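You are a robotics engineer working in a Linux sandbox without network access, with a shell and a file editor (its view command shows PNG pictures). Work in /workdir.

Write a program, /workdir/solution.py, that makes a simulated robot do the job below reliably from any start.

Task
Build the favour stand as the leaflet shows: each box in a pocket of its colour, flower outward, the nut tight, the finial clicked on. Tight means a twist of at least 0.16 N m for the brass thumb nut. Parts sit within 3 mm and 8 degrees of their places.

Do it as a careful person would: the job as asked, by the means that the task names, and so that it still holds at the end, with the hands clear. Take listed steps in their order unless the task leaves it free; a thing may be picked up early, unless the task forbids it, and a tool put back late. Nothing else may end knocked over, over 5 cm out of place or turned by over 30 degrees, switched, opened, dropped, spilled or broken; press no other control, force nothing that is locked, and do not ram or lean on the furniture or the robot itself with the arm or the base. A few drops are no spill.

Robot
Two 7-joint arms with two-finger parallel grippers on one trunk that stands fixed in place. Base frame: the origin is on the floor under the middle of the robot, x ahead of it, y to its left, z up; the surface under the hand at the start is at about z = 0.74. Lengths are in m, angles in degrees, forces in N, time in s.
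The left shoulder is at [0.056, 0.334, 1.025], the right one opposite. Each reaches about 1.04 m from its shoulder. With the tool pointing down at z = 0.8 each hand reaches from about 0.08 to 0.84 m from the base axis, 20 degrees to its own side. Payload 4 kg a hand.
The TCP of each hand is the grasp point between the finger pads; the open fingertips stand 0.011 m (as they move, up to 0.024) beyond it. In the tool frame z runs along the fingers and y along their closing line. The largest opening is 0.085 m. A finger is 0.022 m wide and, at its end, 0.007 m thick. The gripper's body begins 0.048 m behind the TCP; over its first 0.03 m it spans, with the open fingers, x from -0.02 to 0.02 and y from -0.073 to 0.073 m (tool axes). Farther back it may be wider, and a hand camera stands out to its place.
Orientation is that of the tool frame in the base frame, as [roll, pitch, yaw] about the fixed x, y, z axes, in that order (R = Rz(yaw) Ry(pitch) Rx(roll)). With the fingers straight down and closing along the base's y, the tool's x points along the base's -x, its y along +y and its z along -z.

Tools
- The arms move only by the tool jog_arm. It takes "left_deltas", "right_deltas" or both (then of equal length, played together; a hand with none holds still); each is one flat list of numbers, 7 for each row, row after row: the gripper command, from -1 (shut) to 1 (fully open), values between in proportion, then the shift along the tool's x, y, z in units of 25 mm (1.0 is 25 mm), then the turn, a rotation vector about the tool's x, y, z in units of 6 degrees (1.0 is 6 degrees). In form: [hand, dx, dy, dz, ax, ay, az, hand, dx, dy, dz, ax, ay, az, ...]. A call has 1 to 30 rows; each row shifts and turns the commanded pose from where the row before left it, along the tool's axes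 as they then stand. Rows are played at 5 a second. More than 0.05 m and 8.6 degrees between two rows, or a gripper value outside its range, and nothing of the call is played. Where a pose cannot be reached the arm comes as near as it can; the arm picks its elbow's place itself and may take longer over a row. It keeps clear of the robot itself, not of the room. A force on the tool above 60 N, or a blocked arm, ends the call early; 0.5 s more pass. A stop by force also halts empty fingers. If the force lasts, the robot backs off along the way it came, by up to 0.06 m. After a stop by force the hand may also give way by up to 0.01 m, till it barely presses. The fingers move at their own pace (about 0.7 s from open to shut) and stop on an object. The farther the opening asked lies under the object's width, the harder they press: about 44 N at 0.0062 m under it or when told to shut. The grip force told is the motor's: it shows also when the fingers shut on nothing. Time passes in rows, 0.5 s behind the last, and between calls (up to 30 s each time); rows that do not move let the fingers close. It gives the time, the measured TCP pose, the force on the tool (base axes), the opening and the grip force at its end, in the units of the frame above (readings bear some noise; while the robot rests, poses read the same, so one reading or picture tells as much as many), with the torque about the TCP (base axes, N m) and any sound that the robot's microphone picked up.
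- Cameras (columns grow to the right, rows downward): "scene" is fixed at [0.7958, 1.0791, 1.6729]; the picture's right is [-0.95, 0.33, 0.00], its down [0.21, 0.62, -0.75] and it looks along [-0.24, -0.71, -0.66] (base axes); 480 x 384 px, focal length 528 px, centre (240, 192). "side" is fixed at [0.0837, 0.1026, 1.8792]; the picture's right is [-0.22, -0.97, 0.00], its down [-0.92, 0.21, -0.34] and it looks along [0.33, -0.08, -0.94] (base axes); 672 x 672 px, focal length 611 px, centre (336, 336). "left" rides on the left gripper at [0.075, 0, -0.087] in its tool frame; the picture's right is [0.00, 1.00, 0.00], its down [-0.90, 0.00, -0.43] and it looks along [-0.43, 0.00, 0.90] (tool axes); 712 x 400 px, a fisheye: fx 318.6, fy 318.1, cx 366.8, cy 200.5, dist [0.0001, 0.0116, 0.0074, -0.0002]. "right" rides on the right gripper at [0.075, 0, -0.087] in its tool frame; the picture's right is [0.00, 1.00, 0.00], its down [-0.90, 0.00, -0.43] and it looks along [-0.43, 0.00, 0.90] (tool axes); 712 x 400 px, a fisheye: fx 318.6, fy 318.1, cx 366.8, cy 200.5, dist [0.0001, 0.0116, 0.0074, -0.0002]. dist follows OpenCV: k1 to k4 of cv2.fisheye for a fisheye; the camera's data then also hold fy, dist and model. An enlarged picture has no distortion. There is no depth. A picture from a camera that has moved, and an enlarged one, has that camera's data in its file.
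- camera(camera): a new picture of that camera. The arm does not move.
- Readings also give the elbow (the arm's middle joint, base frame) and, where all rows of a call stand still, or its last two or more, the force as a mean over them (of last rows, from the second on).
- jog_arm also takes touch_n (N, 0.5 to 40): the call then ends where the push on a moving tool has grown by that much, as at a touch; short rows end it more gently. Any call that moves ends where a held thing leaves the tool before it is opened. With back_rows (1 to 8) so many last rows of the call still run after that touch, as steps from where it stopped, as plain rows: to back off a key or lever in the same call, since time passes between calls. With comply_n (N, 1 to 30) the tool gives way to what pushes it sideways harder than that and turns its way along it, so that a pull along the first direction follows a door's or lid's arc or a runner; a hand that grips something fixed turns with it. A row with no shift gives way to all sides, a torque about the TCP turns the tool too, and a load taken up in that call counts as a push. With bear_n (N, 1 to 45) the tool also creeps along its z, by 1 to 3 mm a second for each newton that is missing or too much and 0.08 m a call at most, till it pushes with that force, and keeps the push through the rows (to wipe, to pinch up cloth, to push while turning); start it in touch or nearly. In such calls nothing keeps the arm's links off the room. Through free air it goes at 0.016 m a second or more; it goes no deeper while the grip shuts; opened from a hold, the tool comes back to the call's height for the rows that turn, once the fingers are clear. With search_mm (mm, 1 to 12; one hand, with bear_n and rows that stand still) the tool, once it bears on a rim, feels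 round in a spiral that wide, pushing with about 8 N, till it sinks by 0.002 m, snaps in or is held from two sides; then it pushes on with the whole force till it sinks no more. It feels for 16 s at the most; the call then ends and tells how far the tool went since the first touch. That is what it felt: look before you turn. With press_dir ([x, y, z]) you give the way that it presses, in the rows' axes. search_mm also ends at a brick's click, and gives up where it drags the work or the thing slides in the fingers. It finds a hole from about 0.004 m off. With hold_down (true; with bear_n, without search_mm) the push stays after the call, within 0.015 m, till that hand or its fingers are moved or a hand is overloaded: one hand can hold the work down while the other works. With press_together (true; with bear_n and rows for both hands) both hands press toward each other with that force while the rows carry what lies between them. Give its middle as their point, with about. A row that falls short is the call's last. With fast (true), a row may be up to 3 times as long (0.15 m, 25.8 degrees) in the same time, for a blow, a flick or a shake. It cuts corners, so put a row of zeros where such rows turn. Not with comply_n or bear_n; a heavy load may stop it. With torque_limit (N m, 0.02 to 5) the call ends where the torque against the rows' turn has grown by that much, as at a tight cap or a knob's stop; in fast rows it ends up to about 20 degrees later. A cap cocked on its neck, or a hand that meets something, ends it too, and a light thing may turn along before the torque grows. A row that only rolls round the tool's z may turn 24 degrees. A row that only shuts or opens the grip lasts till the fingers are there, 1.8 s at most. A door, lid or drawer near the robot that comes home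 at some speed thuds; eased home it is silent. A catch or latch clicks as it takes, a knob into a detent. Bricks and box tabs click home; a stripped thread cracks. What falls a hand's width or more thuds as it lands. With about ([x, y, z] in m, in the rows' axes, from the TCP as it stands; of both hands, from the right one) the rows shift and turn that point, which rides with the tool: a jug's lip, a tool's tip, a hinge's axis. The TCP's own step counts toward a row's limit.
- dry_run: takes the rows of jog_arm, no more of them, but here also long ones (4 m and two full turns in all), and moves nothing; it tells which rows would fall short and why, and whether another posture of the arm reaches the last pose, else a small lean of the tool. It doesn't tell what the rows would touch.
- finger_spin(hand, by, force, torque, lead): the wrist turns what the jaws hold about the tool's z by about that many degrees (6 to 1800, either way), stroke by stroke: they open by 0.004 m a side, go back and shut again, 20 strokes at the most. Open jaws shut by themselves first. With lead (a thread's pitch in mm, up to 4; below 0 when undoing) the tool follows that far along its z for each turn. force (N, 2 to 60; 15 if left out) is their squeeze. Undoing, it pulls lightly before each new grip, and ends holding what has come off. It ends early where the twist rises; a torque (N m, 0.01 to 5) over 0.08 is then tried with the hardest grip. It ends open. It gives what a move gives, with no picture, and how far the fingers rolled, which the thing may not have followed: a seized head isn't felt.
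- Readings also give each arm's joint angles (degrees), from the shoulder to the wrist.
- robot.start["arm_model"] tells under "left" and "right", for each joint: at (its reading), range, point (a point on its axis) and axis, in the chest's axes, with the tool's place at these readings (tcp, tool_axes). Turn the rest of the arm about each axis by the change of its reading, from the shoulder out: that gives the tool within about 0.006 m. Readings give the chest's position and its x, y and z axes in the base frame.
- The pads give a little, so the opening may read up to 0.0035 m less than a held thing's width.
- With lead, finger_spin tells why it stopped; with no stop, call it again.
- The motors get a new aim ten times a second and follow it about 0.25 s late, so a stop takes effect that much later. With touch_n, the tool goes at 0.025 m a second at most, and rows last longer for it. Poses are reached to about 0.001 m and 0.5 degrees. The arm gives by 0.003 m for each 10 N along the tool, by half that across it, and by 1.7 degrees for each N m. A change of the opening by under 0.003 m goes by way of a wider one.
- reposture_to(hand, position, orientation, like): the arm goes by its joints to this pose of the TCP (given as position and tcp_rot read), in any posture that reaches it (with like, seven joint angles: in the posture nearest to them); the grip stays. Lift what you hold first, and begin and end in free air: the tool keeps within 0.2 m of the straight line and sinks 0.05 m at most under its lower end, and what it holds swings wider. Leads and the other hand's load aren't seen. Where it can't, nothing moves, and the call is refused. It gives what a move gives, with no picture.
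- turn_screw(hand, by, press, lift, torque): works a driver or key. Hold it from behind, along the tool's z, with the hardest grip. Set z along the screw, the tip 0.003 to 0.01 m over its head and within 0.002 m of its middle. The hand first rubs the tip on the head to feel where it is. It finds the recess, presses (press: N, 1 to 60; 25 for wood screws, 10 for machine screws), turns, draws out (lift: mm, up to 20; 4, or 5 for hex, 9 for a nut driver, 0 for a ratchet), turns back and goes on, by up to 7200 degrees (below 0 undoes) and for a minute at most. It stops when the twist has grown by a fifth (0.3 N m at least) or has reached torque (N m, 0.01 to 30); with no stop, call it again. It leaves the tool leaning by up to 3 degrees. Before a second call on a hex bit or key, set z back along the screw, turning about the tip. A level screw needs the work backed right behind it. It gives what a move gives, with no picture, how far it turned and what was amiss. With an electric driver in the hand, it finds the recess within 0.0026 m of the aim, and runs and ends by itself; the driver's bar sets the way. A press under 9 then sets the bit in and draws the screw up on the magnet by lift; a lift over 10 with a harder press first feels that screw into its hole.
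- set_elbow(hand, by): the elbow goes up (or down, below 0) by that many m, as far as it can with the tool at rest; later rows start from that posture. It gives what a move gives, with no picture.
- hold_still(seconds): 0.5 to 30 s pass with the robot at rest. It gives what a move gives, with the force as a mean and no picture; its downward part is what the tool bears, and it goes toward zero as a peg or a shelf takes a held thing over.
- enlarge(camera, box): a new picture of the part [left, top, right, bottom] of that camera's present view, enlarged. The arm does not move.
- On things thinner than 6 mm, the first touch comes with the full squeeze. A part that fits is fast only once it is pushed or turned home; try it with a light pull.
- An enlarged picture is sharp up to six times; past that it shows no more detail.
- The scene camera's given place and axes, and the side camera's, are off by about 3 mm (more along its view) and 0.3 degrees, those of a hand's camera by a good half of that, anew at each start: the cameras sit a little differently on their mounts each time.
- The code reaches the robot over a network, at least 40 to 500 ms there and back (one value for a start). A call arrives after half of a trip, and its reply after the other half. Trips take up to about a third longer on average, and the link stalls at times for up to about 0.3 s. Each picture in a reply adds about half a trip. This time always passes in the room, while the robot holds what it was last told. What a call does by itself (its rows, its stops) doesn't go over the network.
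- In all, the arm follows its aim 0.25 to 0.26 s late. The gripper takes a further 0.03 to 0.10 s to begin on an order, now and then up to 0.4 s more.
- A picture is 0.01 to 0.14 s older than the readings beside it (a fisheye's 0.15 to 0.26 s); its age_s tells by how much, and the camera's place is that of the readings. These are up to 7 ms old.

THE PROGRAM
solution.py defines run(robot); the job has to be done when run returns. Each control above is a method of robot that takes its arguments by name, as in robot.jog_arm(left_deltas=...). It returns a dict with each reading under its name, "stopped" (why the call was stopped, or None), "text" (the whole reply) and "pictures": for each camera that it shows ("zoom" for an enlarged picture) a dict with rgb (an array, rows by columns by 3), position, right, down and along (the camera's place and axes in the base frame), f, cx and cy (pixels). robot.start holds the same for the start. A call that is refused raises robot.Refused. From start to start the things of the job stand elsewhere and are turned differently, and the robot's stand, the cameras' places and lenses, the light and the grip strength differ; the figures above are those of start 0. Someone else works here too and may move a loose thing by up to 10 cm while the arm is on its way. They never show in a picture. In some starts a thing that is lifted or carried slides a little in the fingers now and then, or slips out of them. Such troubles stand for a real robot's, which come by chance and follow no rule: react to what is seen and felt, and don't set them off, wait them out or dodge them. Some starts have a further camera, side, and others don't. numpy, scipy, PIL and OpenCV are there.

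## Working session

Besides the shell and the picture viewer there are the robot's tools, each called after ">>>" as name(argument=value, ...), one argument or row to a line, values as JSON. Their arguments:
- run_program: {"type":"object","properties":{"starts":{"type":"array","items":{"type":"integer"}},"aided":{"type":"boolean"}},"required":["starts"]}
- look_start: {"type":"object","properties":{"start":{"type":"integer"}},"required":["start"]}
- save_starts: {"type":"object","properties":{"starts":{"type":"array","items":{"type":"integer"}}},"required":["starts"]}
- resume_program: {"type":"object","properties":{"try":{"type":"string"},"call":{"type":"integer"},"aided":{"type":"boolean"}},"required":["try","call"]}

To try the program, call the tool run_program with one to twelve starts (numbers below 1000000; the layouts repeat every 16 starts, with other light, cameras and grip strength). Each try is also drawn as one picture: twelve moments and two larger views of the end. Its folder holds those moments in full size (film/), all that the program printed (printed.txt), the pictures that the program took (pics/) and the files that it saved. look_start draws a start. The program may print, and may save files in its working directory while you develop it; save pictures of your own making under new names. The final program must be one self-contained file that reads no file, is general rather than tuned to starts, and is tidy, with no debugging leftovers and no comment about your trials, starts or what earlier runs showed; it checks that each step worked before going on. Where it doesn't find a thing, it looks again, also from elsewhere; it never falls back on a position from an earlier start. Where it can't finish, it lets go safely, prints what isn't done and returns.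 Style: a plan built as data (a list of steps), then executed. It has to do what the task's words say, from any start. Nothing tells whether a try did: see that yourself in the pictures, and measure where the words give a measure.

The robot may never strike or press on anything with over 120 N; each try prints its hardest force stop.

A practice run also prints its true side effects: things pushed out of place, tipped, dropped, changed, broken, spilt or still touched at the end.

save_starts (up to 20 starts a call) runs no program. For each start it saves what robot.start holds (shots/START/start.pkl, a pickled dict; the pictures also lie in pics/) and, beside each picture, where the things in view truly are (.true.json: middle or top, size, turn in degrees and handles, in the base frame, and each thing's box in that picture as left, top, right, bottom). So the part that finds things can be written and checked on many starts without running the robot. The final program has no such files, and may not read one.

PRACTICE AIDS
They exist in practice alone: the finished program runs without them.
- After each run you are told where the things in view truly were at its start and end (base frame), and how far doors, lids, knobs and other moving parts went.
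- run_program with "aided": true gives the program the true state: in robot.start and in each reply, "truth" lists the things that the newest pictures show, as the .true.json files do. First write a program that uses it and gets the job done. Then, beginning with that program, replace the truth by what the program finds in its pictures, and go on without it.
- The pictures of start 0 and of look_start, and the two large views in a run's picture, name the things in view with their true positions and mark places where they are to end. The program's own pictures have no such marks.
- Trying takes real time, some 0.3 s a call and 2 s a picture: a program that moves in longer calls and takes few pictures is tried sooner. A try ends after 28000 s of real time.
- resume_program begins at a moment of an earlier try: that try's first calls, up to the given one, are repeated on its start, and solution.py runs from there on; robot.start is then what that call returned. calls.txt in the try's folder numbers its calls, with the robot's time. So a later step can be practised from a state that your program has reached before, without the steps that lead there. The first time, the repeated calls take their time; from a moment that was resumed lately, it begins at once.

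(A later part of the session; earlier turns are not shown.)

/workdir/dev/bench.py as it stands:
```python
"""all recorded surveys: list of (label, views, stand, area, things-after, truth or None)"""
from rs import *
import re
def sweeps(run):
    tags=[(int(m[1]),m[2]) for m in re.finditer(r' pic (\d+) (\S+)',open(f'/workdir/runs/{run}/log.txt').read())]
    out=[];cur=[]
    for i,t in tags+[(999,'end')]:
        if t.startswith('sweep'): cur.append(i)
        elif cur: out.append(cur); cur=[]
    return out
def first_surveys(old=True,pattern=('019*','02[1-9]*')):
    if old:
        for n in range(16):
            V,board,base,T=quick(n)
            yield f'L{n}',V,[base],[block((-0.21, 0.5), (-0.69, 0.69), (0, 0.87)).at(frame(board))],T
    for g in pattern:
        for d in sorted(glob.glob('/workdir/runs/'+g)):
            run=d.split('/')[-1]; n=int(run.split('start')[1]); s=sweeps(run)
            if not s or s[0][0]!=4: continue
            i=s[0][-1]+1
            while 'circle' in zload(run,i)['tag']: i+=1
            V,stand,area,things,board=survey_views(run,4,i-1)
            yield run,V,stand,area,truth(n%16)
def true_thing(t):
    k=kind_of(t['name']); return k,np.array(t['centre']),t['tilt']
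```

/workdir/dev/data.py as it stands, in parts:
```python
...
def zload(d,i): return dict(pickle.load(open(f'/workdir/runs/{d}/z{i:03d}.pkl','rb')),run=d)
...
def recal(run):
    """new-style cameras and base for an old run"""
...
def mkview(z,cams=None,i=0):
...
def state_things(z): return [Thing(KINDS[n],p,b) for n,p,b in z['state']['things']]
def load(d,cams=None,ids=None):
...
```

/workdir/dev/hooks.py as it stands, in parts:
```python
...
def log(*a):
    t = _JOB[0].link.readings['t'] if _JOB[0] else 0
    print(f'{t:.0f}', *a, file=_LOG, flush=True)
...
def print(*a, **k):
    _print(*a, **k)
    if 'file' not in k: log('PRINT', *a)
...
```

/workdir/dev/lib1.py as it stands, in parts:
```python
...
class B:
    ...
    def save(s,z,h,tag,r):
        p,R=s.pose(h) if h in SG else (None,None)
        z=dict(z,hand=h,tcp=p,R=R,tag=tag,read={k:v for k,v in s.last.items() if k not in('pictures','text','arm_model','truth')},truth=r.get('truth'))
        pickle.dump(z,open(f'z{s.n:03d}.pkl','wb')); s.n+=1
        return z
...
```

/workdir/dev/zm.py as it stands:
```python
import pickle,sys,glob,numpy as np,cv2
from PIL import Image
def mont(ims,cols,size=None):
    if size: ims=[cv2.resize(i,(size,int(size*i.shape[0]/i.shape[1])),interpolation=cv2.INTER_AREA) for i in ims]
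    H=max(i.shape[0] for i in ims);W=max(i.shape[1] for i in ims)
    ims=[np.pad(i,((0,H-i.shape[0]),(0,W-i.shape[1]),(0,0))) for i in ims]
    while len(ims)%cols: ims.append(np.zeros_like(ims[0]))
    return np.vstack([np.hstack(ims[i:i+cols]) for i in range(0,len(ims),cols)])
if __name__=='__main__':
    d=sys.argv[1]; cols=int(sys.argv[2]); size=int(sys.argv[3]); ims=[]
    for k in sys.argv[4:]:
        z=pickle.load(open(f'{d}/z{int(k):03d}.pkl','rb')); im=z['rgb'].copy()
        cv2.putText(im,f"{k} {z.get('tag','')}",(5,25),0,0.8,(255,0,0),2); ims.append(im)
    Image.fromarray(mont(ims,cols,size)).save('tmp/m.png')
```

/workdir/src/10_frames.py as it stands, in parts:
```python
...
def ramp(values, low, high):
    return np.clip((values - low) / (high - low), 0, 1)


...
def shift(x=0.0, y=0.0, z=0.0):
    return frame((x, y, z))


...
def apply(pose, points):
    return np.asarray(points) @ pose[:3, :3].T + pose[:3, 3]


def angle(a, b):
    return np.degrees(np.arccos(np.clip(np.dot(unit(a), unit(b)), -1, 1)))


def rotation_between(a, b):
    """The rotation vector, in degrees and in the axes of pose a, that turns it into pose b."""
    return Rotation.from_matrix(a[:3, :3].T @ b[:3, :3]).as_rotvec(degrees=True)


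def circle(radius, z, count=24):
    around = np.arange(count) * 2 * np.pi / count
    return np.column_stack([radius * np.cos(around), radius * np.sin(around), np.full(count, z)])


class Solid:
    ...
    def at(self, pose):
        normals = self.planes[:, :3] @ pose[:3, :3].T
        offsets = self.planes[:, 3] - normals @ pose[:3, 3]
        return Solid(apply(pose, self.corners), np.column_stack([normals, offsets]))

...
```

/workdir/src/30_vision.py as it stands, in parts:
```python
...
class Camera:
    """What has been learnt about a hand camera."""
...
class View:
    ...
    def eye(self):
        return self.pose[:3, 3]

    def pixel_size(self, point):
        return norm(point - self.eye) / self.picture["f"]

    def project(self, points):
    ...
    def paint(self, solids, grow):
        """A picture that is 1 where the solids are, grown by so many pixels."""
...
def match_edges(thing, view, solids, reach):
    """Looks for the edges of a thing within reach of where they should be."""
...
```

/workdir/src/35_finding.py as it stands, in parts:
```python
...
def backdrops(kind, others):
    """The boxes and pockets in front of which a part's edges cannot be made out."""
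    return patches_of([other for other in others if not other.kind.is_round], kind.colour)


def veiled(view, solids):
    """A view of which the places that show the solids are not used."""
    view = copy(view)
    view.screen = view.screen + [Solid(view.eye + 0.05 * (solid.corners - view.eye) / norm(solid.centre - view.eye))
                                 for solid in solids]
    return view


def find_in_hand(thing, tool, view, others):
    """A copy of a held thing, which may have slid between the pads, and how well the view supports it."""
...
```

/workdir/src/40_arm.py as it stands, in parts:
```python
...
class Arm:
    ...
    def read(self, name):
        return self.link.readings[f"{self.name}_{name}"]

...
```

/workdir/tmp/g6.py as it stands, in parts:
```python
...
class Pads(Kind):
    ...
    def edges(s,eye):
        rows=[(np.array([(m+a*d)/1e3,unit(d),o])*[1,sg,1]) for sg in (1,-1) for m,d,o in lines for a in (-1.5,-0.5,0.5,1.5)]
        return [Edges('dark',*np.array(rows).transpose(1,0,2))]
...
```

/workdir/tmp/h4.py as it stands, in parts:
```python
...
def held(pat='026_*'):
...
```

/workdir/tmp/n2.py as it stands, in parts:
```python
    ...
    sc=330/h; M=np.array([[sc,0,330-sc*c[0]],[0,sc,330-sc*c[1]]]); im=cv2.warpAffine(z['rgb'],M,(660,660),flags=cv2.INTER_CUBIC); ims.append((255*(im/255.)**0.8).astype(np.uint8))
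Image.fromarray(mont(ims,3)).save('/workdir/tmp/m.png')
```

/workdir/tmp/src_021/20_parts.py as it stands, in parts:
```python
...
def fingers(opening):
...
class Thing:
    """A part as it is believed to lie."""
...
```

```bash
cd /workdir; for r in 026_start46 026_start49 026_start51; do echo $r; grep -n -E "hand (nut|finial)|CHOOSE.*(nut|finial)|EXAMINE.*(nut|finial)|CONFIRM.*(nut|finial)" runs/$r/log.txt | cut -c1-200; done; dev/py tmp/h4.py
```

```text
026_start46
518:760 CHOOSE cpu 0.2 right nut[0.2728, -0.5454, 0.751]t28.3y-44 grasp 1 cost 13.0 open 0.046 -> [0.464, -0.11, 0.911] True
524:775 EXAMINE cpu 0.1 True nut[0.2754, -0.5452, 0.7501]t27.7y56
536:789    hand nut 113 [-1.4, 1.5, -0.8] [0.6, -1.3, 0.4] sup 0.9
547:802 CONFIRM cpu 0.0 nut[0.4629, -0.1097, 0.915]t0.7y-120 misfit [1.0, 0.7]
715:1172 CHOOSE cpu 1.7 right finial[0.6331, -0.1436, 0.7558]t0.0y79 grasp 0 cost 1.6 open 0.041 -> [0.463, -0.108, 0.922] True
724:1187 EXAMINE cpu 0.2 True finial[0.6324, -0.1444, 0.7554]t0.0y-75
736:1199    hand finial 136 [1.9, 0.2, -3.6] [-2.3, 0.0, -0.1] sup 0.87
746:1211 CONFIRM cpu 0.0 finial[0.4641, -0.1099, 0.9377]t1.1y-91 misfit [1.6, 1.1]
026_start49
430:633 CHOOSE cpu 0.4 right nut[0.5159, -0.4776, 0.7556]t178.3y-136 grasp 0 cost 3.5 open 0.046 -> [0.413, -0.06, 0.909] True
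437:638 EXAMINE cpu 0.1 True nut[0.5154, -0.4788, 0.7531]t0.0y-15
449:650    hand nut 87 [-1.7, -1.1, 2.8] [-0.1, -3.6, 0.0] sup 0.68
459:674    hand nut 89 [-0.1, 0.2, 0.3] [-0.2, -1.3, -0.5] sup 0.69
503:754 CHOOSE cpu 0.5 right nut[0.3925, -0.0806, 0.8496]t9.5y93 grasp 1 cost 8.4 open 0.046 -> [0.413, -0.061, 0.909] True
509:769 EXAMINE cpu 0.1 True nut[0.3915, -0.0806, 0.8486]t12.0y-72
521:780    hand nut 106 [-1.9, 0.8, 1.9] [0.6, -2.1, -0.1] sup 0.82
026_start51
418:531 CHOOSE cpu 0.6 right nut[0.4099, -0.2456, 0.7566]t173.9y118 grasp 0 cost 4.4 open 0.046 -> [0.515, -0.061, 0.91] True
426:538 EXAMINE cpu 0.3 True nut[0.4096, -0.2425, 0.7531]t0.0y171
438:549    hand nut 86 [-2.3, 0.3, 0.8] [0.6, -3.5, -1.1] sup 0.74
449:564 CONFIRM cpu 0.0 nut[0.5157, -0.0586, 0.9158]t0.4y150 misfit [2.0, 0.5]
589:895 CHOOSE cpu 1.6 left finial[0.3052, -0.0859, 0.7555]t0.0y82 grasp 0 cost 0.9 open 0.041 -> [0.516, -0.063, 0.921] True
597:901 EXAMINE cpu 0.1 True finial[0.3067, -0.0862, 0.7554]t0.0y65
609:912    hand finial 109 [2.0, -0.5, -3.5] [2.0, 0.0, 0.2] sup 0.91
619:922 CONFIRM cpu 0.0 finial[0.5148, -0.0612, 0.9367]t1.7y90 misfit [2.0, 1.7]
46 24 blue l prior [-0.1  0.4  0.7] fit [-1.6  0.8  3.1] tilt 0 prior 0.2 fit 0.5 0.99
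46 41 blue l prior [-0.1 -0.3 -0.5] fit [-1.6  0.1  2. ] tilt 0 prior 0.1 fit 1.1 1.0
46 45 blue l prior [ 1.2 -0.1  0.1] fit [-2.   0.4  3.5] tilt 2 prior 0.1 fit 2.1 0.98
46 61 blue r prior [-0.7 -0.2 -0.2] fit [-1.4 -0.   1.1] tilt 0 prior 0.2 fit 1.7 0.97
46 64 blue r prior [-1.2  0.3  0.2] fit [-1.5  0.6  2.6] tilt 1 prior 0.2 fit 0.6 1.0
46 68 mint r prior [-0.7 -0.2  0. ] fit [-1.1  0.1  1.7] tilt 0 prior 0.1 fit 0.4 0.95
46 72 mint r prior [-2.5 -0.2  0.4] fit [-1.7  0.1  2.4] tilt 0 prior 0.3 fit 0.5 0.98
46 76 mint l prior [-0.7 -0.3 -0.6] fit [-1.6  0.   2.1] tilt 0 prior 0.2 fit 0.6 0.99
46 80 mint r prior [-1.1  0.2 -0.7] fit [-3.   0.3  3.5] tilt 1 prior 0.2 fit 1.5 0.97
46 119 pink r prior [-1.6  0.4 -0.6] fit [-1.9  0.7  2.5] tilt 3 prior 0.1 fit 2.1 0.98
46 123 pink r prior [-1.2 -0.7  1.4] fit [-2.4 -0.3  3.5] tilt 1 prior 0.3 fit 0.1 1.0
46 127 pink r prior [-2.5 -0.2  1.1] fit [-1.7  0.1  3. ] tilt 0 prior 0.1 fit 2.0 0.95
46 131 pink l prior [-1.2 -0.  -0.7] fit [-1.3  0.4  1.6] tilt 0 prior 0.2 fit 0.7 0.95
49 24 blue l prior [-0.2 -0.4 -0.6] fit [-1.3  0.2  2.8] tilt 0 prior 0.1 fit 0.9 0.96
49 28 blue l prior [-1.  -0.1 -0.3] fit [-1.4  0.5  2.9] tilt 1 prior 0.2 fit 1.2 0.98
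49 32 blue l prior [-2.2 -0.4  2.4] fit [-2.2  0.2  3.4] tilt 1 prior 0.3 fit 2.0 1.0
49 36 blue r prior [-0.6 -0.2  1.8] fit [-3.1 -0.8  3.8] tilt 1 prior 0.0 fit 7.1 0.96
49 37 blue r prior [-3.1 -1.3  5.3] fit [-3.4 -1.1  5.8] tilt 7 prior 0.2 fit 0.6 0.96
49 52 blue l prior [-0.7  0.2  0.3] fit [-1.6  0.7  3.7] tilt 0 prior 0.1 fit 0.7 1.0
49 56 mint l prior [-0.1 -0.2 -0. ] fit [-2.7  0.3  4.5] tilt 0 prior 0.2 fit 3.9 0.88
49 60 mint l prior [-0.8 -0.1  0.2] fit [-1.4  0.5  4.1] tilt 0 prior 0.3 fit 1.4 1.0
49 64 mint r prior [-1.   0.2 -0.4] fit [-1.6 -0.2  2.5] tilt 0 prior 0.1 fit 0.6 0.98
49 68 mint l prior [-1.2  0.6  0.5] fit [-0.4  0.7  1.2] tilt 1 prior 0.2 fit 2.1 0.83
51 24 blue l prior [-0.3 -0.2  0.2] fit [-1.9 -0.9  2.5] tilt 1 prior 0.0 fit 1.4 1.0
51 28 blue l prior [-1.5 -0.3  0.4] fit [-2.  -0.9  3. ] tilt 0 prior 0.1 fit 1.6 0.95
51 32 blue r prior [-2.  -0.4  0.5] fit [-2.2 -0.3  3.1] tilt 0 prior 0.1 fit 0.7 0.98
51 36 blue l prior [ 1.3  0.5 -4.5] fit [-1.3 -0.1  3.3] tilt 3 prior 0.1 fit 2.7 0.99
51 53 mint l prior [-0.5 -0.2 -0.1] fit [-2.6 -0.8  2.9] tilt 0 prior 0.2 fit 0.7 0.99
51 57 mint r prior [-0.7 -0.4  0.3] fit [-1.3 -0.2  2.7] tilt 1 prior 0.0 fit 1.0 1.0
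51 61 mint l prior [-1.2 -0.3 -5.4] fit [-1.6 -0.9  2.9] tilt 4 prior 0.2 fit 5.3 0.95
51 65 mint l prior [-1.5 -0.3  0.2] fit [-1.7 -0.9  3.1] tilt 0 prior 0.1 fit 0.4 1.0
51 92 pink r prior [-0.7  0.6  0.2] fit [-1.5  0.9  2.9] tilt 1 prior 0.4 fit 0.9 0.99
51 96 pink r prior [-0.4  0.2 -6.7] fit [-2.5  0.5  1.6] tilt 2 prior 0.1 fit 0.4 0.99
51 100 pink r prior [-1.1 -0.2  0.6] fit [-0.8 -1.8  1.9] tilt 1 prior 0.2 fit 0.4 1.0
51 104 pink l prior [-1.   0.4 -1.5] fit [-0.9 -0.4  2.4] tilt 1 prior 0.4 fit 1.6 0.98
{'foot': (187, [-0.62, -0.3, 0.09]), 'ridge': (267, [-0.89, -0.42, 0.02]), 'side': (137, [-0.93, -0.36, -0.1]), 'side pad': (289, [-1.5, -0.88, -0.27])}
0.0002598651244993957 (712, 712, 3)
```

```bash
cd /workdir; cat > tmp/h6.py <<'EOF'
from h4 import *
import data
G=find_in_hand.__globals__
_outline=G['outline']
def setcount(n): G['outline']=lambda c,s,e,count=28:_outline(c,s,e,n)
S=[s for s in held() if s[5] and isinstance(s[4].kind,Box)]
def offsets(veil,useramp):
    O=collections.defaultdict(list)
    for run,i,z,th,t,T in S:
        if T['tilt']>1: continue
        c=np.array(T['centre']); v=mkview(z,i=i); tt=Thing(t.kind,shift(*(c-t.middle))@t.pose); others=[o for o in th if o is not t]
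        pads=[s.at(z['tcp']) for s in fingers(z['width'])]
        vv=veiled(v,backdrops(t.kind,others)+(pads if veil else []))
        if useramp:
            light, mask = v.tone.max(2), v.mask(t.kind.colour)
            own = light[(v.paint(t.solids, 0) > 0) & (mask > 0.5)]
            mask *= ramp(light - (np.median(own) if len(own) else 0), -1.2, -0.3)
        m=match_edges(tt,vv,[],0.002)
        P=apply(inv(z['tcp']),m.points); N=m.normals@z['tcp'][:3,:3]; Q=apply(inv(tt.pose),m.points)
        o_=collections.defaultdict(list)
        for p,q,n,o,cc in zip(P,Q,N,m.offsets,m.contrast):
            key=('side%+d'%np.sign(n[1]) if abs(n[1])>0.7 else 'ridge' if q[2]>0.04 else 'foot')+(' pad' if abs(n[1])>0.7 and p[2]<0.022 and abs(p[0])<0.02 else '')
            if cc>0.3: o_[key].append(o*1e3)
        for k in o_: O[k].append(np.median(o_[k]))
        for a in ('',' pad'):
            if 'side+1'+a in o_ and 'side-1'+a in o_: O['width'+a].append((np.median(o_['side+1'+a])+np.median(o_['side-1'+a]))/2)
        if 'ridge' in o_ and 'foot' in o_:
            O['len'].append((np.median(o_['ridge'])+np.median(o_['foot']))/2); O['mid'].append((np.median(o_['ridge'])-np.median(o_['foot']))/2)
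    print(veil,useramp)
    for k,o in sorted(O.items()): print('  ',k,len(o),np.percentile(o,[10,25,50,75,90]).round(2).tolist())
if __name__=='__main__':
    setcount(100)
    for veil,r in ((0,1),(0,0),(1,0)): offsets(veil,r)
    print(S[0][5])
EOF
dev/py tmp/h6.py
```

```text
0 1
   foot 29 [-0.67, -0.47, -0.23, 0.03, 0.3]
   len 28 [-0.51, -0.42, -0.27, -0.2, -0.16]
   mid 28 [-0.53, -0.41, -0.03, 0.13, 0.3]
   ridge 28 [-0.89, -0.76, -0.4, -0.19, 0.08]
   side+1 28 [-1.19, -0.68, -0.31, -0.13, 0.29]
   side+1 pad 28 [-1.59, -1.38, -0.81, -0.32, -0.11]
   side-1 28 [-1.09, -0.75, -0.52, -0.29, 0.19]
   side-1 pad 28 [-1.73, -1.47, -0.93, -0.74, -0.41]
   width 28 [-0.63, -0.5, -0.42, -0.37, -0.3]
   width pad 28 [-1.29, -1.14, -0.91, -0.84, -0.58]
0 0
   foot 29 [-0.67, -0.47, -0.23, 0.03, 0.3]
   len 28 [-0.51, -0.42, -0.2, -0.05, 0.05]
   mid 28 [-0.47, -0.39, 0.03, 0.21, 0.51]
   ridge 28 [-0.89, -0.63, -0.21, 0.09, 0.39]
   side+1 28 [-1.19, -0.68, -0.31, -0.13, 0.29]
   side+1 pad 28 [-0.44, -0.23, 0.07, 0.43, 0.8]
   side-1 28 [-1.09, -0.75, -0.52, -0.26, 0.19]
   side-1 pad 28 [-0.52, -0.36, -0.07, 0.33, 0.51]
   width 28 [-0.63, -0.5, -0.42, -0.37, -0.3]
   width pad 28 [-0.26, -0.13, 0.0, 0.23, 0.32]
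1 0
   foot 29 [-0.67, -0.47, -0.23, 0.03, 0.3]
   len 28 [-0.52, -0.41, -0.2, -0.05, 0.04]
   mid 28 [-0.48, -0.4, 0.03, 0.21, 0.49]
   ridge 28 [-0.89, -0.63, -0.21, 0.08, 0.36]
   side+1 28 [-1.18, -0.69, -0.33, -0.14, 0.3]
   side+1 pad 3 [-0.89, -0.69, -0.35, -0.0, 0.21]
   side-1 28 [-1.09, -0.74, -0.51, -0.2, 0.19]
   side-1 pad 3 [-0.38, -0.23, 0.04, 0.11, 0.16]
   width 28 [-0.63, -0.5, -0.42, -0.36, -0.3]
   width pad 2 [-0.49, -0.47, -0.46, -0.44, -0.43]
{'name': 'small blue favour box', 'centre': [0.542, -0.085, 0.862], 'size': [0.046, 0.034, 0.046], 'yaw': 90.0, 'tilt': 0, 'foot_top_z': [0.839, 0.885]}
```

```bash
cd /workdir; cat > tmp/h7.py <<'EOF'
from bench import *
R=[]
for d in sorted(glob.glob('/workdir/runs/02[0-9]_start*')):
    run=d.split('/')[-1]
    if not os.path.exists(d+'/z000.pkl') or not os.path.exists(d+'/z019.pkl'): continue
    try: cams,base=recal(run)
    except Exception as e: print(run,e); continue
    for i in (0,1):
        z=zload(run,i); c0=Camera(z,z['tcp']); dm=inv(c0.mount)@cams[z['hand']].mount
        R.append([*dm[:3,3]*1e3,*rotation_between(np.eye(4),dm)])
        print(run,z['hand'][0],(c0.mount[:3,3]*1e3).round(1),np.round(R[-1],2))
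print(np.mean(R,0).round(2),np.std(R,0).round(2),len(R))
EOF
dev/py tmp/h7.py 2>&1 | tail -45
```

```text
021_start32 l [ 75.2   1.  -86.8] [-0.49 -0.58  0.6  -0.09 -0.09 -0.08]
021_start32 r [ 75.4   0.5 -86.7] [-0.24  1.4  -1.88 -0.03  0.09  0.09]
021_start41 l [ 74.4   0.2 -86.7] [-0.06 -0.69 -2.17  0.03 -0.2   0.01]
021_start41 r [ 75.2   0.  -86.7] [-1.58  1.82  1.02 -0.09  0.04  0.06]
021_start42 l [ 75.7  -0.1 -87.1] [ 0.18 -0.72 -4.73 -0.04 -0.11 -0.17]
021_start42 r [ 75.2   0.2 -87. ] [-0.86  1.39  1.94  0.11 -0.01 -0.09]
021_start43 l [ 74.8  -0.7 -86.8] [ 2.59 -1.25  0.06 -0.14 -0.09  0.27]
021_start43 r [ 74.8  -0.3 -86.6] [ 0.54  0.34 -2.51  0.1   0.06  0.06]
021_start44 l [ 74.9   0.6 -86.9] [-0.35  0.8   1.33  0.03 -0.25 -0.03]
021_start44 r [ 75.    0.4 -87.1] [ 0.43  0.78  2.84  0.1  -0.51 -0.16]
021_start45 l [ 74.8   1.1 -86.4] [ 0.96 -0.92 -1.01 -0.19 -0.04  0.23]
021_start45 r [ 75.    0.7 -86.8] [-0.6   0.51  0.31 -0.01  0.14  0.  ]
021_start46 l [ 75.6  -0.2 -87. ] [ 0.04  0.46 -1.19  0.04 -0.21 -0.  ]
021_start46 r [ 75.4  -0.3 -87.2] [ 0.6   0.99  2.5  -0.09  0.19 -0.02]
021_start47 l [ 76.3   0.3 -86.9] [0.52 1.66 2.42 0.06 0.02 0.06]
021_start47 r [ 75.4   0.2 -86.7] [ 1.23  0.88 -0.05  0.04  0.18 -0.1 ]
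026_start46 l [ 75.6  -0.2 -87. ] [-0.11  0.2  -1.22  0.02 -0.2   0.03]
026_start46 r [ 75.4  -0.3 -87.2] [ 0.54  1.59  2.44 -0.02  0.21 -0.01]
026_start49 l [ 74.9  -0.5 -86.8] [ 1.15 -0.1  -3.22 -0.03  0.09  0.07]
026_start49 r [ 75.   -0.3 -87.2] [ 0.9   0.85 -0.29 -0.17  0.07  0.15]
026_start51 l [ 74.7  -0.6 -86.7] [ 1.72  0.37  2.83 -0.11  0.12  0.04]
026_start51 r [ 74.9  -0.5 -86.7] [ 0.4  -1.78  2.32  0.03 -0.13 -0.08]
[ 0.34  0.36  0.11 -0.02 -0.03  0.01] [0.89 0.98 2.11 0.09 0.17 0.11] 22
```

```bash
cd /workdir; ls runs | tail -50 | tr '\n' ' '; grep -l "check_load" runs/*/log.txt | wc -l; cat > tmp/h8.py <<'EOF'
from bench import *
import collections
def held_all():
  S=[]
  for d in sorted(glob.glob('/workdir/runs/0[23]*')):
    run=d.split('/')[-1]
    if not os.path.exists(d+'/log.txt') or not os.path.exists(d+'/z019.pkl'): continue
    L=open(d+'/log.txt').read()
    for i in map(int,re.findall(r'pic (\d+) \w+/check_load',L)):
        if not os.path.exists(d+f'/z{i:03d}.pkl'): continue
        z=zload(run,i); th=state_things(z); k=z['state']['arms'][z['hand']]['load']
        if k is None: continue
        S.append((run,i,th[k].kind.name,z.get('model')!='fisheye'))
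  return S
if __name__=='__main__':
    S=held_all(); pickle.dump(S,open('/workdir/tmp/held.pkl','wb'))
    print(collections.Counter((s[2],s[3]) for s in S))
    print([(s[0][1:3]+s[0][-2:],s[1]) for s in S if s[2]=='nut'])
EOF
dev/py tmp/h8.py
```

```text
003_start0 004_start0 005_start0 007_start0 008_start0 009_start0 010_start1 010_start11 010_start6 010_start9 012_start0 012_start2 013_start1 013_start10 013_start11 013_start12 013_start13 013_start3 013_start4 013_start5 013_start6 013_start7 013_start8 013_start9 014_start14 014_start15 015_start0 015_start1 015_start3 016_start0 017_start1 018_start5 019_start34 019_start36 019_start37 019_start38 019_start39 019_start40 020_start38 021_start32 021_start41 021_start42 021_start43 021_start44 021_start45 021_start46 021_start47 026_start46 026_start49 026_start51 3
Counter({('blue box', True): 15, ('mint box', True): 12, ('pink box', True): 8, ('nut', True): 5, ('short collar', True): 4, ('long pillar', True): 3, ('upper tier', True): 3, ('finial', True): 2})
[('2646', 113), ('2649', 87), ('2649', 89), ('2649', 106), ('2651', 86)]
```

```bash
cd /workdir; cat > tmp/h8.py <<'EOF'
from bench import *
import collections
def held_all():
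  S=[]
  for d in sorted(glob.glob('/workdir/runs/0[23]*')):
    run=d.split('/')[-1]
    if not os.path.exists(d+'/z019.pkl') or not os.path.exists(d+'/z000.pkl'): continue
    for f in sorted(glob.glob(d+'/z*.pkl')):
        i=int(f[-7:-4]); z=zload(run,i)
        if not z.get('state') or 'check_load' not in z['tag']: continue
        th=state_things(z); k=z['state']['arms'][z['hand']]['load']
        if k is None: continue
        S.append((run,i,th[k].kind.name,z.get('model')!='fisheye'))
  return S
if __name__=='__main__':
    S=held_all(); pickle.dump(S,open('/workdir/tmp/held.pkl','wb'))
    print(collections.Counter((s[2],s[3]) for s in S))
    print([(s[0][1:3]+s[0][-2:],s[1]) for s in S if s[2]=='nut'])
EOF
dev/py tmp/h8.py
cat > tmp/h9.py <<'EOF'
from bench import *
from zm import mont
from PIL import Image
def getheld(name,zoom=True):
    for run,i,n,zz in pickle.load(open('/workdir/tmp/held.pkl','rb')):
        if name in n and (zz or not zoom):
            z=zload(run,i); th=state_things(z); t=th[z['state']['arms'][z['hand']]['load']]
            yield run,i,z,mkview(z,i=i),t,[o for o in th if o is not t]
def overlay(z,v,things,text,crop=None):
    im=(255*(z['rgb']/255.)**0.7).astype(np.uint8)
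    for tt,col in zip(things,((255,255,0),(255,0,0))):
        for e in tt.kind.edges(apply(inv(tt.pose),v.eye)):
            if len(e.points):
                for q in v.project(apply(tt.pose,e.points)): cv2.circle(im,tuple(q.round().astype(int)),2,col,-1)
    if crop:
        c=v.project(things[0].middle); h=crop/v.pixel_size(things[0].middle)
        im=cv2.warpAffine(im,np.array([[200/h,0,200-c[0]*200/h],[0,200/h,200-c[1]*200/h]]),(400,400),flags=cv2.INTER_AREA)
    cv2.putText(im,text,(5,20),0,0.6,(255,0,0),2)
    return im
if __name__=='__main__':
    ims=[]
    for run,i,z,v,t,others in getheld(sys.argv[1]):
        s,a=find_in_hand(t,z['tcp'],v,others); pads=z['tcp']
        print(run,i,((s.middle-t.middle)@pads[:3,:3]*1e3).round(1),round(a,2),'pitch',angle(pads[:3,2],[0,0,-1]).round())
        ims.append(overlay(z,v,(t,s),f'{run[1:3]}{run[-2:]}:{i} {a:.2f}',t.kind.radius+0.008))
    Image.fromarray(mont(ims[:12],4)).save('/workdir/tmp/m.png')
EOF
dev/py tmp/h9.py nut
```

```text
Counter({('blue box', True): 15, ('mint box', True): 12, ('pink box', True): 8, ('nut', True): 5, ('short collar', True): 4, ('long pillar', True): 3, ('upper tier', True): 3, ('finial', True): 2})
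[('2646', 113), ('2649', 87), ('2649', 89), ('2649', 106), ('2651', 86)]
026_start46 113 [-1.2  0.3  0.9] 0.91 pitch 22.0
026_start49 87 [-2.7 -0.4  3.5] 0.73 pitch 0.0
026_start49 89 [-0.   0.8  0.3] 0.7 pitch 0.0
026_start49 106 [-1.6 -0.4  2.4] 0.86 pitch 22.0
026_start51 86 [-3.2  0.3  1.9] 0.7 pitch 0.0
```

View /workdir/tmp/m.png

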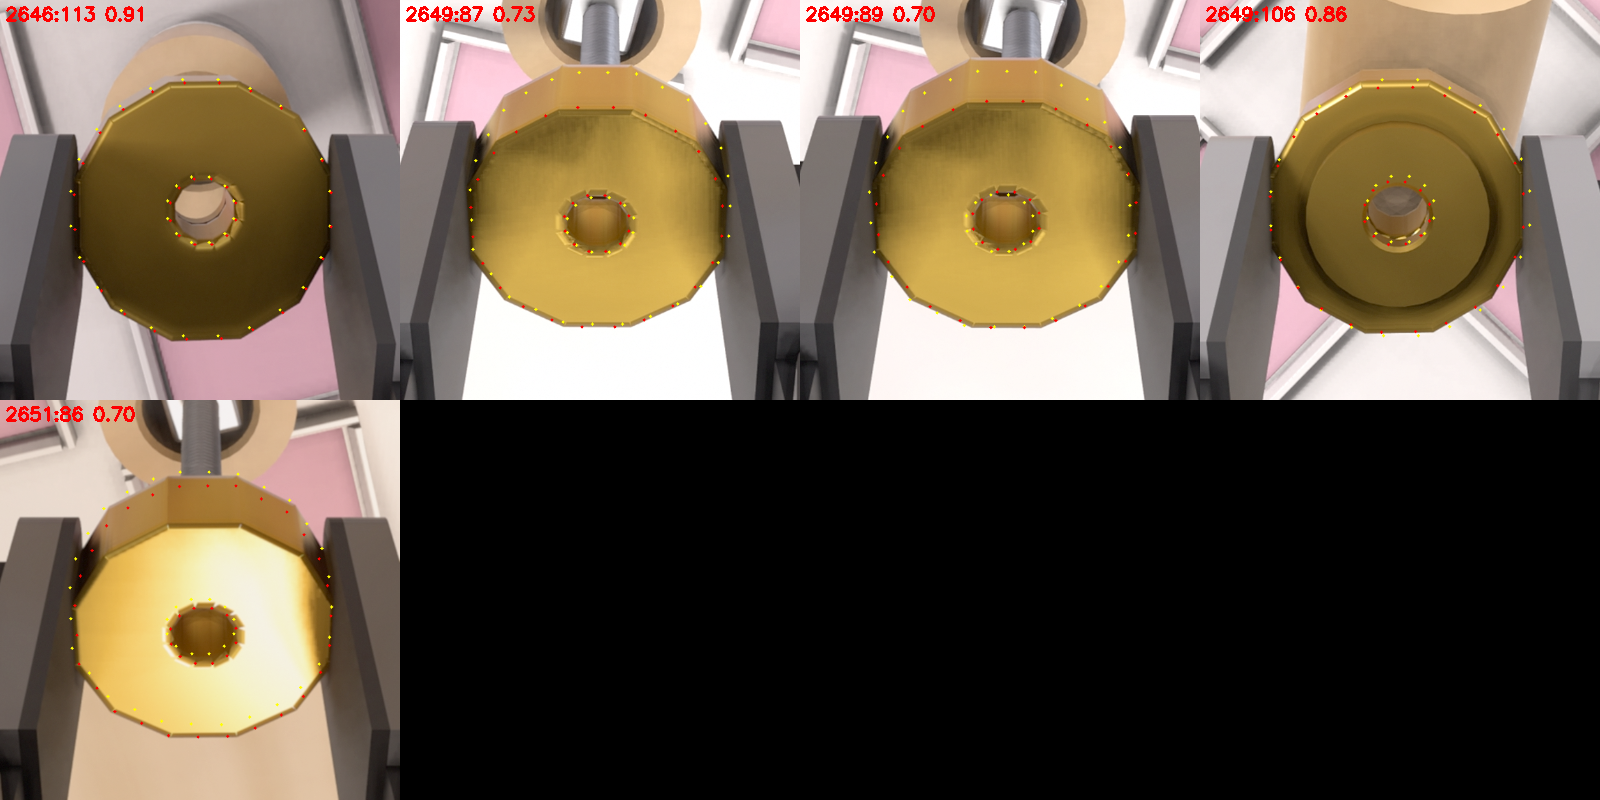

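```bash
cd /workdir; sed -n '449,470p;521,560p' runs/026_start49/log.txt | cut -c1-260; sed -n '438,470p' runs/026_start51/log.txt | cut -c1-300
```

```text
650    hand nut 87 [-1.7, -1.1, 2.8] [-0.1, -3.6, 0.0] sup 0.68
652    . 291 jog_ r 2  [0.4117, -0.0591, 0.9782]   [36, 24, 0, 88, -1, 70, 158] F [-0.6, -0.1, 0.4] Tz -0.01 w 0.0289 32.3  
654    . 292 jog_ r 8 {'touch_n': 4} [0.412, -0.0596, 0.9564]   [35, 25, -1, 90, 0, 67, 157] F [-1.1, -0.1, 0.1] Tz 0.0 w 0.0289 32.2 stopped in row 8 (right hand): the force on the tool changed by as much as was asked; the  
672    . 293 jog_ r 4 {'bear_n': 6, 'search_mm': 3} [0.415, -0.0597, 0.9555]   [33, 25, -4, 90, 0, 66, 156] F [-0.3, 2.1, 4.2] Tz 0.0 w 0.0289 32.2  {'the right tool went since the first touch': [0.003, -0.0001, -0.0003]}
672 LOWER cpu 0.0 False err [3.33, -0.14, 16.73]
673    . 294 jog_ r 3  [0.4144, -0.0613, 0.9762]   [33, 24, -4, 88, 0, 70, 156] F [0.5, -0.6, -0.9] Tz -0.02 w 0.0289 31.9  
674    . 295 jog_ r 2  [0.4116, -0.0623, 0.9738]   [34, 22, -4, 92, 2, 65, 156] F [0.1, 0.2, -0.4] Tz 0.0 w 0.0289 32.3  
674    pic 88 put/seat_load
674    fit base 12 [88] d [0.11, -0.26, 0.0] [-0.0, 0.0, -0.0] sup 0.85 115
674    pic 89 seat_load/check_load
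674    hand nut 89 [-0.1, 0.2, 0.3] [-0.2, -1.3, -0.5] sup 0.69
676    . 298 jog_ r 2  [0.4113, -0.0617, 0.9766]   [33, 25, -4, 87, 1, 72, 156] F [0.0, -0.5, -0.4] Tz 0.02 w 0.0289 31.8  
678    . 299 jog_ r 8 {'touch_n': 4} [0.4115, -0.0625, 0.9561]   [33, 26, -5, 89, 1, 69, 156] F [-0.8, -0.1, 0.1] Tz -0.03 w 0.0289 31.5 stopped in row 6 (right hand): the force on the tool changed by as much as was asked; the  
693    . 300 jog_ r 4 {'bear_n': 6, 'search_mm': 3} [0.4032, -0.0701, 0.9294]   [31, 26, -6, 94, 2, 63, 156] F [-0.3, -0.8, 1.2] Tz -0.03 w 0.0289 32.0 stopped in row 4 (right hand): it sank and bears again, or is held from two sides; the com {'the right tool 
694    . 301 jog_ r 4 {'touch_n': 4} [0.4041, -0.0699, 0.9347]   [31, 26, -6, 94, 1, 64, 155] F [0.1, 0.2, -0.2] Tz 0.03 w 0.0289 32.3  
694 LOWER cpu 0.0 True err [-7.82, -10.27, -4.38]
694 SEAT_LOAD cpu 0.9 True
695    . 302 jog_ r 1  [0.404, -0.0699, 0.9345]   [31, 26, -6, 94, 1, 64, 155] F [0.0, -0.2, -0.2] Tz -0.02 w 0.0403 0.0  
697    . 303 jog_ r 4  [0.4088, -0.0681, 0.9942]   [30, 23, -7, 86, 1, 74, 155] F [0.2, 1.1, -0.1] Tz -0.04 w 0.04 0.0  
697    pic 90 put/confirm
697    fit nut 1 [90] d [0.65, 1.41, 0.55] [-0.4, 0.4, -0.9] sup 0.21 24
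697 PRINT Looking again: the nut does not sit in its place.
780    hand nut 106 [-1.9, 0.8, 1.9] [0.6, -2.1, -0.1] sup 0.82
782    . 346 jog_ r 2  [0.406, -0.0665, 0.9793]   [31, 7, -3, 117, -6, 31, 15] F [0.4, -0.4, -0.2] Tz 0.01 w 0.0287 32.9  
783    . 347 jog_ r 8 {'touch_n': 4} [0.4064, -0.066, 0.9707]   [30, 8, -3, 118, -6, 29, 15] F [0.7, 0.1, 0.1] Tz 0.0 w 0.0287 32.9 stopped in row 2 (right hand): the force on the tool changed by as much as was asked; the  
790    . 348 jog_ r 4 {'bear_n': 6, 'search_mm': 3} [0.4069, -0.0668, 0.9272]   [31, 12, -4, 123, -6, 20, 16] F [0.8, -0.3, 0.3] Tz 0.01 w 0.0287 32.9 stopped in row 4 (right hand): it sank and bears again, or is held from two sides; the com {'the right tool w
792    . 349 jog_ r 6 {'touch_n': 4} [0.4071, -0.0667, 0.9347]   [30, 11, -4, 122, -7, 22, 16] F [0.3, -0.5, -1.5] Tz -0.03 w 0.0287 33.2  
792 LOWER cpu 0.0 True err [1.1, -0.66, -4.94]
792 SEAT_LOAD cpu 0.3 True
793    . 350 jog_ r 1  [0.4075, -0.0667, 0.9355]   [30, 11, -4, 122, -7, 22, 16] F [-0.3, 0.2, 0.2] Tz 0.03 w 0.0406 0.2  
794    . 351 jog_ r 4  [0.3897, -0.0839, 0.99]   [28, 3, -4, 120, -7, 32, 17] F [-0.1, 0.5, 1.1] Tz 0.05 w 0.0406 0.1  
794    pic 107 put/confirm
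794    fit nut 1 [107] d [1.94, 0.24, -7.25] [-0.2, 0.1, -0.5] sup 1.0 24
794 PRINT Looking again: the nut does not sit in its place.
796    . 353 jog_ r 1  [0.3899, -0.0839, 0.9896]   [28, 3, -4, 120, -7, 32, 17] F [-0.1, 0.5, -0.9] Tz -0.01 w 0.0522 0.0  
797    . 354 jog_ r 2  [0.3901, -0.0839, 0.9888]   [28, 3, -4, 120, -7, 32, 17] F [-0.1, 1.0, -0.5] Tz 0.02 w 0.0522 0.1  
801    . 355 repo r   [0.3459, -0.5001, 1.0501] [-0.1, -0.1, 0.1] 26 [-7, 0, 26, 105, -3, 69, 34] F [0.7, 0.4, 0.6] Tz 0.01 w 0.0522 0.0  
802    . 356 jog_ r 1  [0.3458, -0.5002, 1.0501]   [-7, 0, 26, 105, -3, 69, 34] F [-0.2, 0.5, -0.7] Tz -0.02 w 0.085 0.1  
802    pic 108 sweep/snapshot
804    . 358 repo r   [0.5059, -0.48, 1.0496] [-0.1, -0.0, -0.4] 1 [-24, 7, 1, 103, -14, 47, 33] F [-0.3, 0.3, -0.3] Tz 0.01 w 0.085 0.1  
804    pic 109 sweep/snapshot
808    . 360 repo r   [0.4958, -0.3301, 1.0699] [-0.2, -0.1, -0.1] 4 [-55, -10, -45, 125, -38, 20, 39] F [-1.1, 1.4, -0.9] Tz -0.01 w 0.085 0.0  
808    pic 110 sweep/snapshot
815    . 362 repo r   [0.4274, -0.1778, 1.0439] [0.3, 0.4, -0.5] 2 [37, -4, -8, 127, 52, 39, -81] F [0.1, 0.6, 0.4] Tz -0.01 w 0.085 0.1  
817    . 363 repo r   [0.4364, -0.1394, 1.0699] [0.4, 0.6, -0.1] 3 [49, -3, -3, 127, 65, 42, -99] F [0.2, 0.6, 0.5] Tz 0.03 w 0.085 0.0  
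817    pic 111 sweep/snapshot
822    . 365 repo r   [0.3666, -0.2203, 1.0501] [0.6, -0.3, 0.1] 6 [29, -3, 5, 110, 5, 64, -25] F [0.4, 0.0, 0.3] Tz -0.01 w 0.085 0.2  
822    pic 112 sweep/snapshot
825    . 367 repo r   [0.3598, -0.3597, 1.0704] [-0.2, 0.3, 0.4] 0 [-9, -18, 0, 122, -5, 52, 12] F [-0.3, 0.8, 0.0] Tz 0.01 w 0.085 0.0  
825    pic 113 sweep/snapshot
827    . 369 repo l   [0.3456, 0.3799, 1.05] [-0.4, -0.1, 0.0] 1 [-9, -5, 1, 111, -1, 69, 11] F [-0.4, 0.1, -0.1] Tz 0.03 w 0.0851 0.1  
827    pic 114 sweep/snapshot
829    . 371 repo l   [0.5059, 0.3594, 1.0493] [-0.1, -0.6, -0.7] 1 [-6, 3, -1, 108, -3, 43, 7] F [0.0, -0.7, -0.1] Tz 0.02 w 0.0851 0.0  
829    pic 115 sweep/snapshot
834    . 373 repo l   [0.4964, 0.2099, 1.0696] [0.4, -0.1, -0.4] 3 [25, -3, -3, 123, 48, 27, -65] F [-0.1, 0.4, -0.7] Tz -0.04 w 0.0851 0.2  
834    pic 116 sweep/snapshot
838    . 375 repo l   [0.4361, 0.0196, 1.0698] [0.1, -0.4, -0.2] 2 [25, 16, -49, 111, 71, 64, -110] F [0.4, -0.3, 0.6] Tz -0.02 w 0.0851 0.0  
838    pic 117 sweep/snapshot
842    . 377 repo l   [0.3663, 0.1003, 1.0504] [0.3, 0.3, 0.4] 4 [38, 5, -4, 100, 7, 66, -45] F [1.6, 0.5, 0.2] Tz 0.0 w 0.0851 0.0  
842    pic 118 sweep/snapshot
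847    . 379 repo l   [0.36, 0.3606, 1.0703] [0.0, 0.6, 0.3] 0 [-9, -18, 0, 121, -4, 52, 12] F [-0.6, -0.6, -0.4] Tz -0.01 w 0.0851 0.1  
847    pic 119 sweep/snapshot
549    hand nut 86 [-2.3, 0.3, 0.8] [0.6, -3.5, -1.1] sup 0.74
550    . 287 jog_ r 2  [0.5159, -0.0623, 0.9761]   [32, 35, 2, 70, 0, 77, -136] F [-0.5, 0.3, -0.7] Tz -0.04 w 0.0289 35.3  
553    . 288 jog_ r 8 {'touch_n': 4} [0.5156, -0.0634, 0.9552]   [32, 35, 2, 73, 0, 74, -136] F [0.4, 0.3, 1.3] Tz 0.01 w 0.0289 35.3 stopped in row 6 (right hand): the force on the tool changed by as much as was asked; the  
560    . 289 jog_ r 4 {'bear_n': 6, 'search_mm': 3} [0.516, -0.0582, 0.9357]   [32, 37, 2, 74, 0, 71, -136] F [-0.7, -0.5, 1.2] Tz -0.05 w 0.0289 35.1 stopped in row 4 (right hand): it sank and bears again, or is held from two sides; the com {'the right tool went since the first touch': [0.0005, 0.0
561    . 290 jog_ r 3 {'touch_n': 4} [0.5159, -0.0581, 0.9356]   [33, 37, 2, 74, 0, 71, -136] F [1.2, 1.1, 3.4] Tz 0.0 w 0.0289 35.2  
561 LOWER cpu 0.0 True err [0.21, 4.73, -1.45]
561 SEAT_LOAD cpu 0.5 True
563    . 291 jog_ r 1  [0.516, -0.0581, 0.9356]   [33, 37, 2, 74, 0, 71, -136] F [0.3, 0.4, -0.7] Tz -0.01 w 0.04 0.1  
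564    . 292 jog_ r 5  [0.517, -0.0551, 0.9956]   [33, 34, 3, 67, 0, 81, -136] F [0.4, 0.1, 0.3] Tz 0.0 w 0.04 0.0  
564    pic 87 put/confirm
564    fit nut 1 [87] d [-0.22, 1.82, 0.91] [0.1, 0.0, -1.1] sup 1.0 24
564 CONFIRM cpu 0.0 nut[0.5157, -0.0586, 0.9158]t0.4y150 misfit [2.0, 0.5]
566    . 294 repo r   [0.5159, -0.0605, 0.9763] [0.0, -0.2, -0.3] 2 [31, 33, 2, 73, -1, 73, -134] F [0.1, 0.8, -0.2] Tz 0.01 w 0.04 0.1  
567    . 295 jog_ r 1  [0.5159, -0.0605, 0.9764]   [31, 33, 2, 73, -1, 73, -134] F [-0.7, -0.3, -0.4] Tz 0.0 w 0.0452 0.1  
567    pic 88 tighten
567    fit upper tier 1 [88] d [-0.35, 0.08, 0.0] [-0.0, 0.0, 0.1] sup 1.0 57
568    . 297 hold r   [0.5159, -0.0605, 0.9763]   [31, 33, 2, 73, -1, 73, -134] F [-0.2, 0.9, -0.4] Tz -0.01 w 0.0452 0.0  
569    . 298 hold r   [0.5159, -0.0605, 0.9763]   [31, 33, 2, 73, -1, 73, -134] F [0.3, 0.2, -0.1] Tz 0.01 w 0.0452 0.0  
570    . 299 hold r   [0.5159, -0.0605, 0.9763]   [31, 33, 2, 73, -1, 73, -134] F [0.7, 1.1, -0.6] Tz -0.01 w 0.0452 0.1  
572    . 300 jog_ r 4 {'touch_n': 5} [0.5154, -0.0594, 0.9373]   [32, 34, 2, 78, -1, 67, -134] F [0.7, -0.3, 0.0] Tz 0.02 w 0.0452 0.0  
632    . 301 fing r   [0.5148, -0.0603, 0.9361]   [51, 38, 38, 79, -24, 70, -175] F [-1.0, 0.6, 0.0] Tz 0.0 w 0.0437 0.0  {'fingers rolled': 780.0, 'strokes': 5}
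704    . 302 fing r   [0.5152, -0.06, 0.9342]   [52, 38, 39, 80, -24, 69, -175] F [-0.5, 0.3, -0.4] Tz -0.02 w 0.0437 0.0  {'fingers rolled': 900.0, 'strokes': 6}
757    . 303 fing r   [0.5147, -0.0598, 0.9329]   [42, 35, 20, 80, -12, 66, -108] F [0.0, -0.4, 0.7] Tz -0.03 w 0.0443 0.1 the twist at the wrist rose to the torque asked for {'fingers rolled': 501.0, 'strokes': 5}
758    . 304 jog_ r 1  [0.5147, -0.0598, 0.933]   [42, 35, 20, 80, -12, 66, -108] F [0.6, 0.1, -0.5] Tz 0.02 w 0.0293 40.1  
759    . 305 jog_ r 1  [0.5147, -0.0598, 0.933]   [42, 35, 20, 80, -12, 66, -108] F [-0.1, -0.9, 0.9] Tz -0.01 w 0.0293 40.0  
760    . 306 hold r   [0.5147, -0.0598, 0.933]   [42, 35, 20, 80, -12, 66, -108] F [0.7, -1.3, -0.3] Tz -0.01 w 0.0293 39.8  
761    . 307 hold r   [0.5147, -0.0598, 0.933]   [42, 35, 20, 80, -12, 66, -108] F [-0.2, -0.1, -0.2] Tz 0.05 w 0.0293 39.8  
762    . 308 hold r   [0.5147, -0.0598, 0.933]   [42, 35, 20, 80, -12, 66, -108] F [0.4, 0.1, 0.4] Tz 0.04 w 0.0293 39.6  
762    . 309 jog_ r 1  [0.5147, -0.0598, 0.933]   [42, 35, 20, 80, -12, 66, -108] F [-0.7, -0.7, -0.4] Tz 0.25 w 0.0293 40.2  
764    . 310 hold r   [0.5147, -0.0598, 0.933]   [42, 35, 20, 80, -12, 66, -108] F [0.1, 0.7, 0.2] Tz 0.26 w 0.0293 39.7  
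765    . 311 hold r   [0.5147, -0.0598, 0.933]   [42, 35, 20, 80, -12, 66, -108] F [0.0, 0.5, 1.0] Tz 0.23 w 0.0293 40.2  
766    . 312 hold r   [0.5147, -0.0598, 0.933]   [42, 35, 20, 80, -12, 66, -108] F [0.5, -0.8, 0.0] Tz 0.21 w 0.0293 39.9  
767    . 313 jog_ r 1  [0.5147, -0.0598, 0.933]   [42, 35, 20, 80, -12, 66, -108] F [0.5, -0.3, 0.9] Tz -0.02 w 0.0452 0.0  
```

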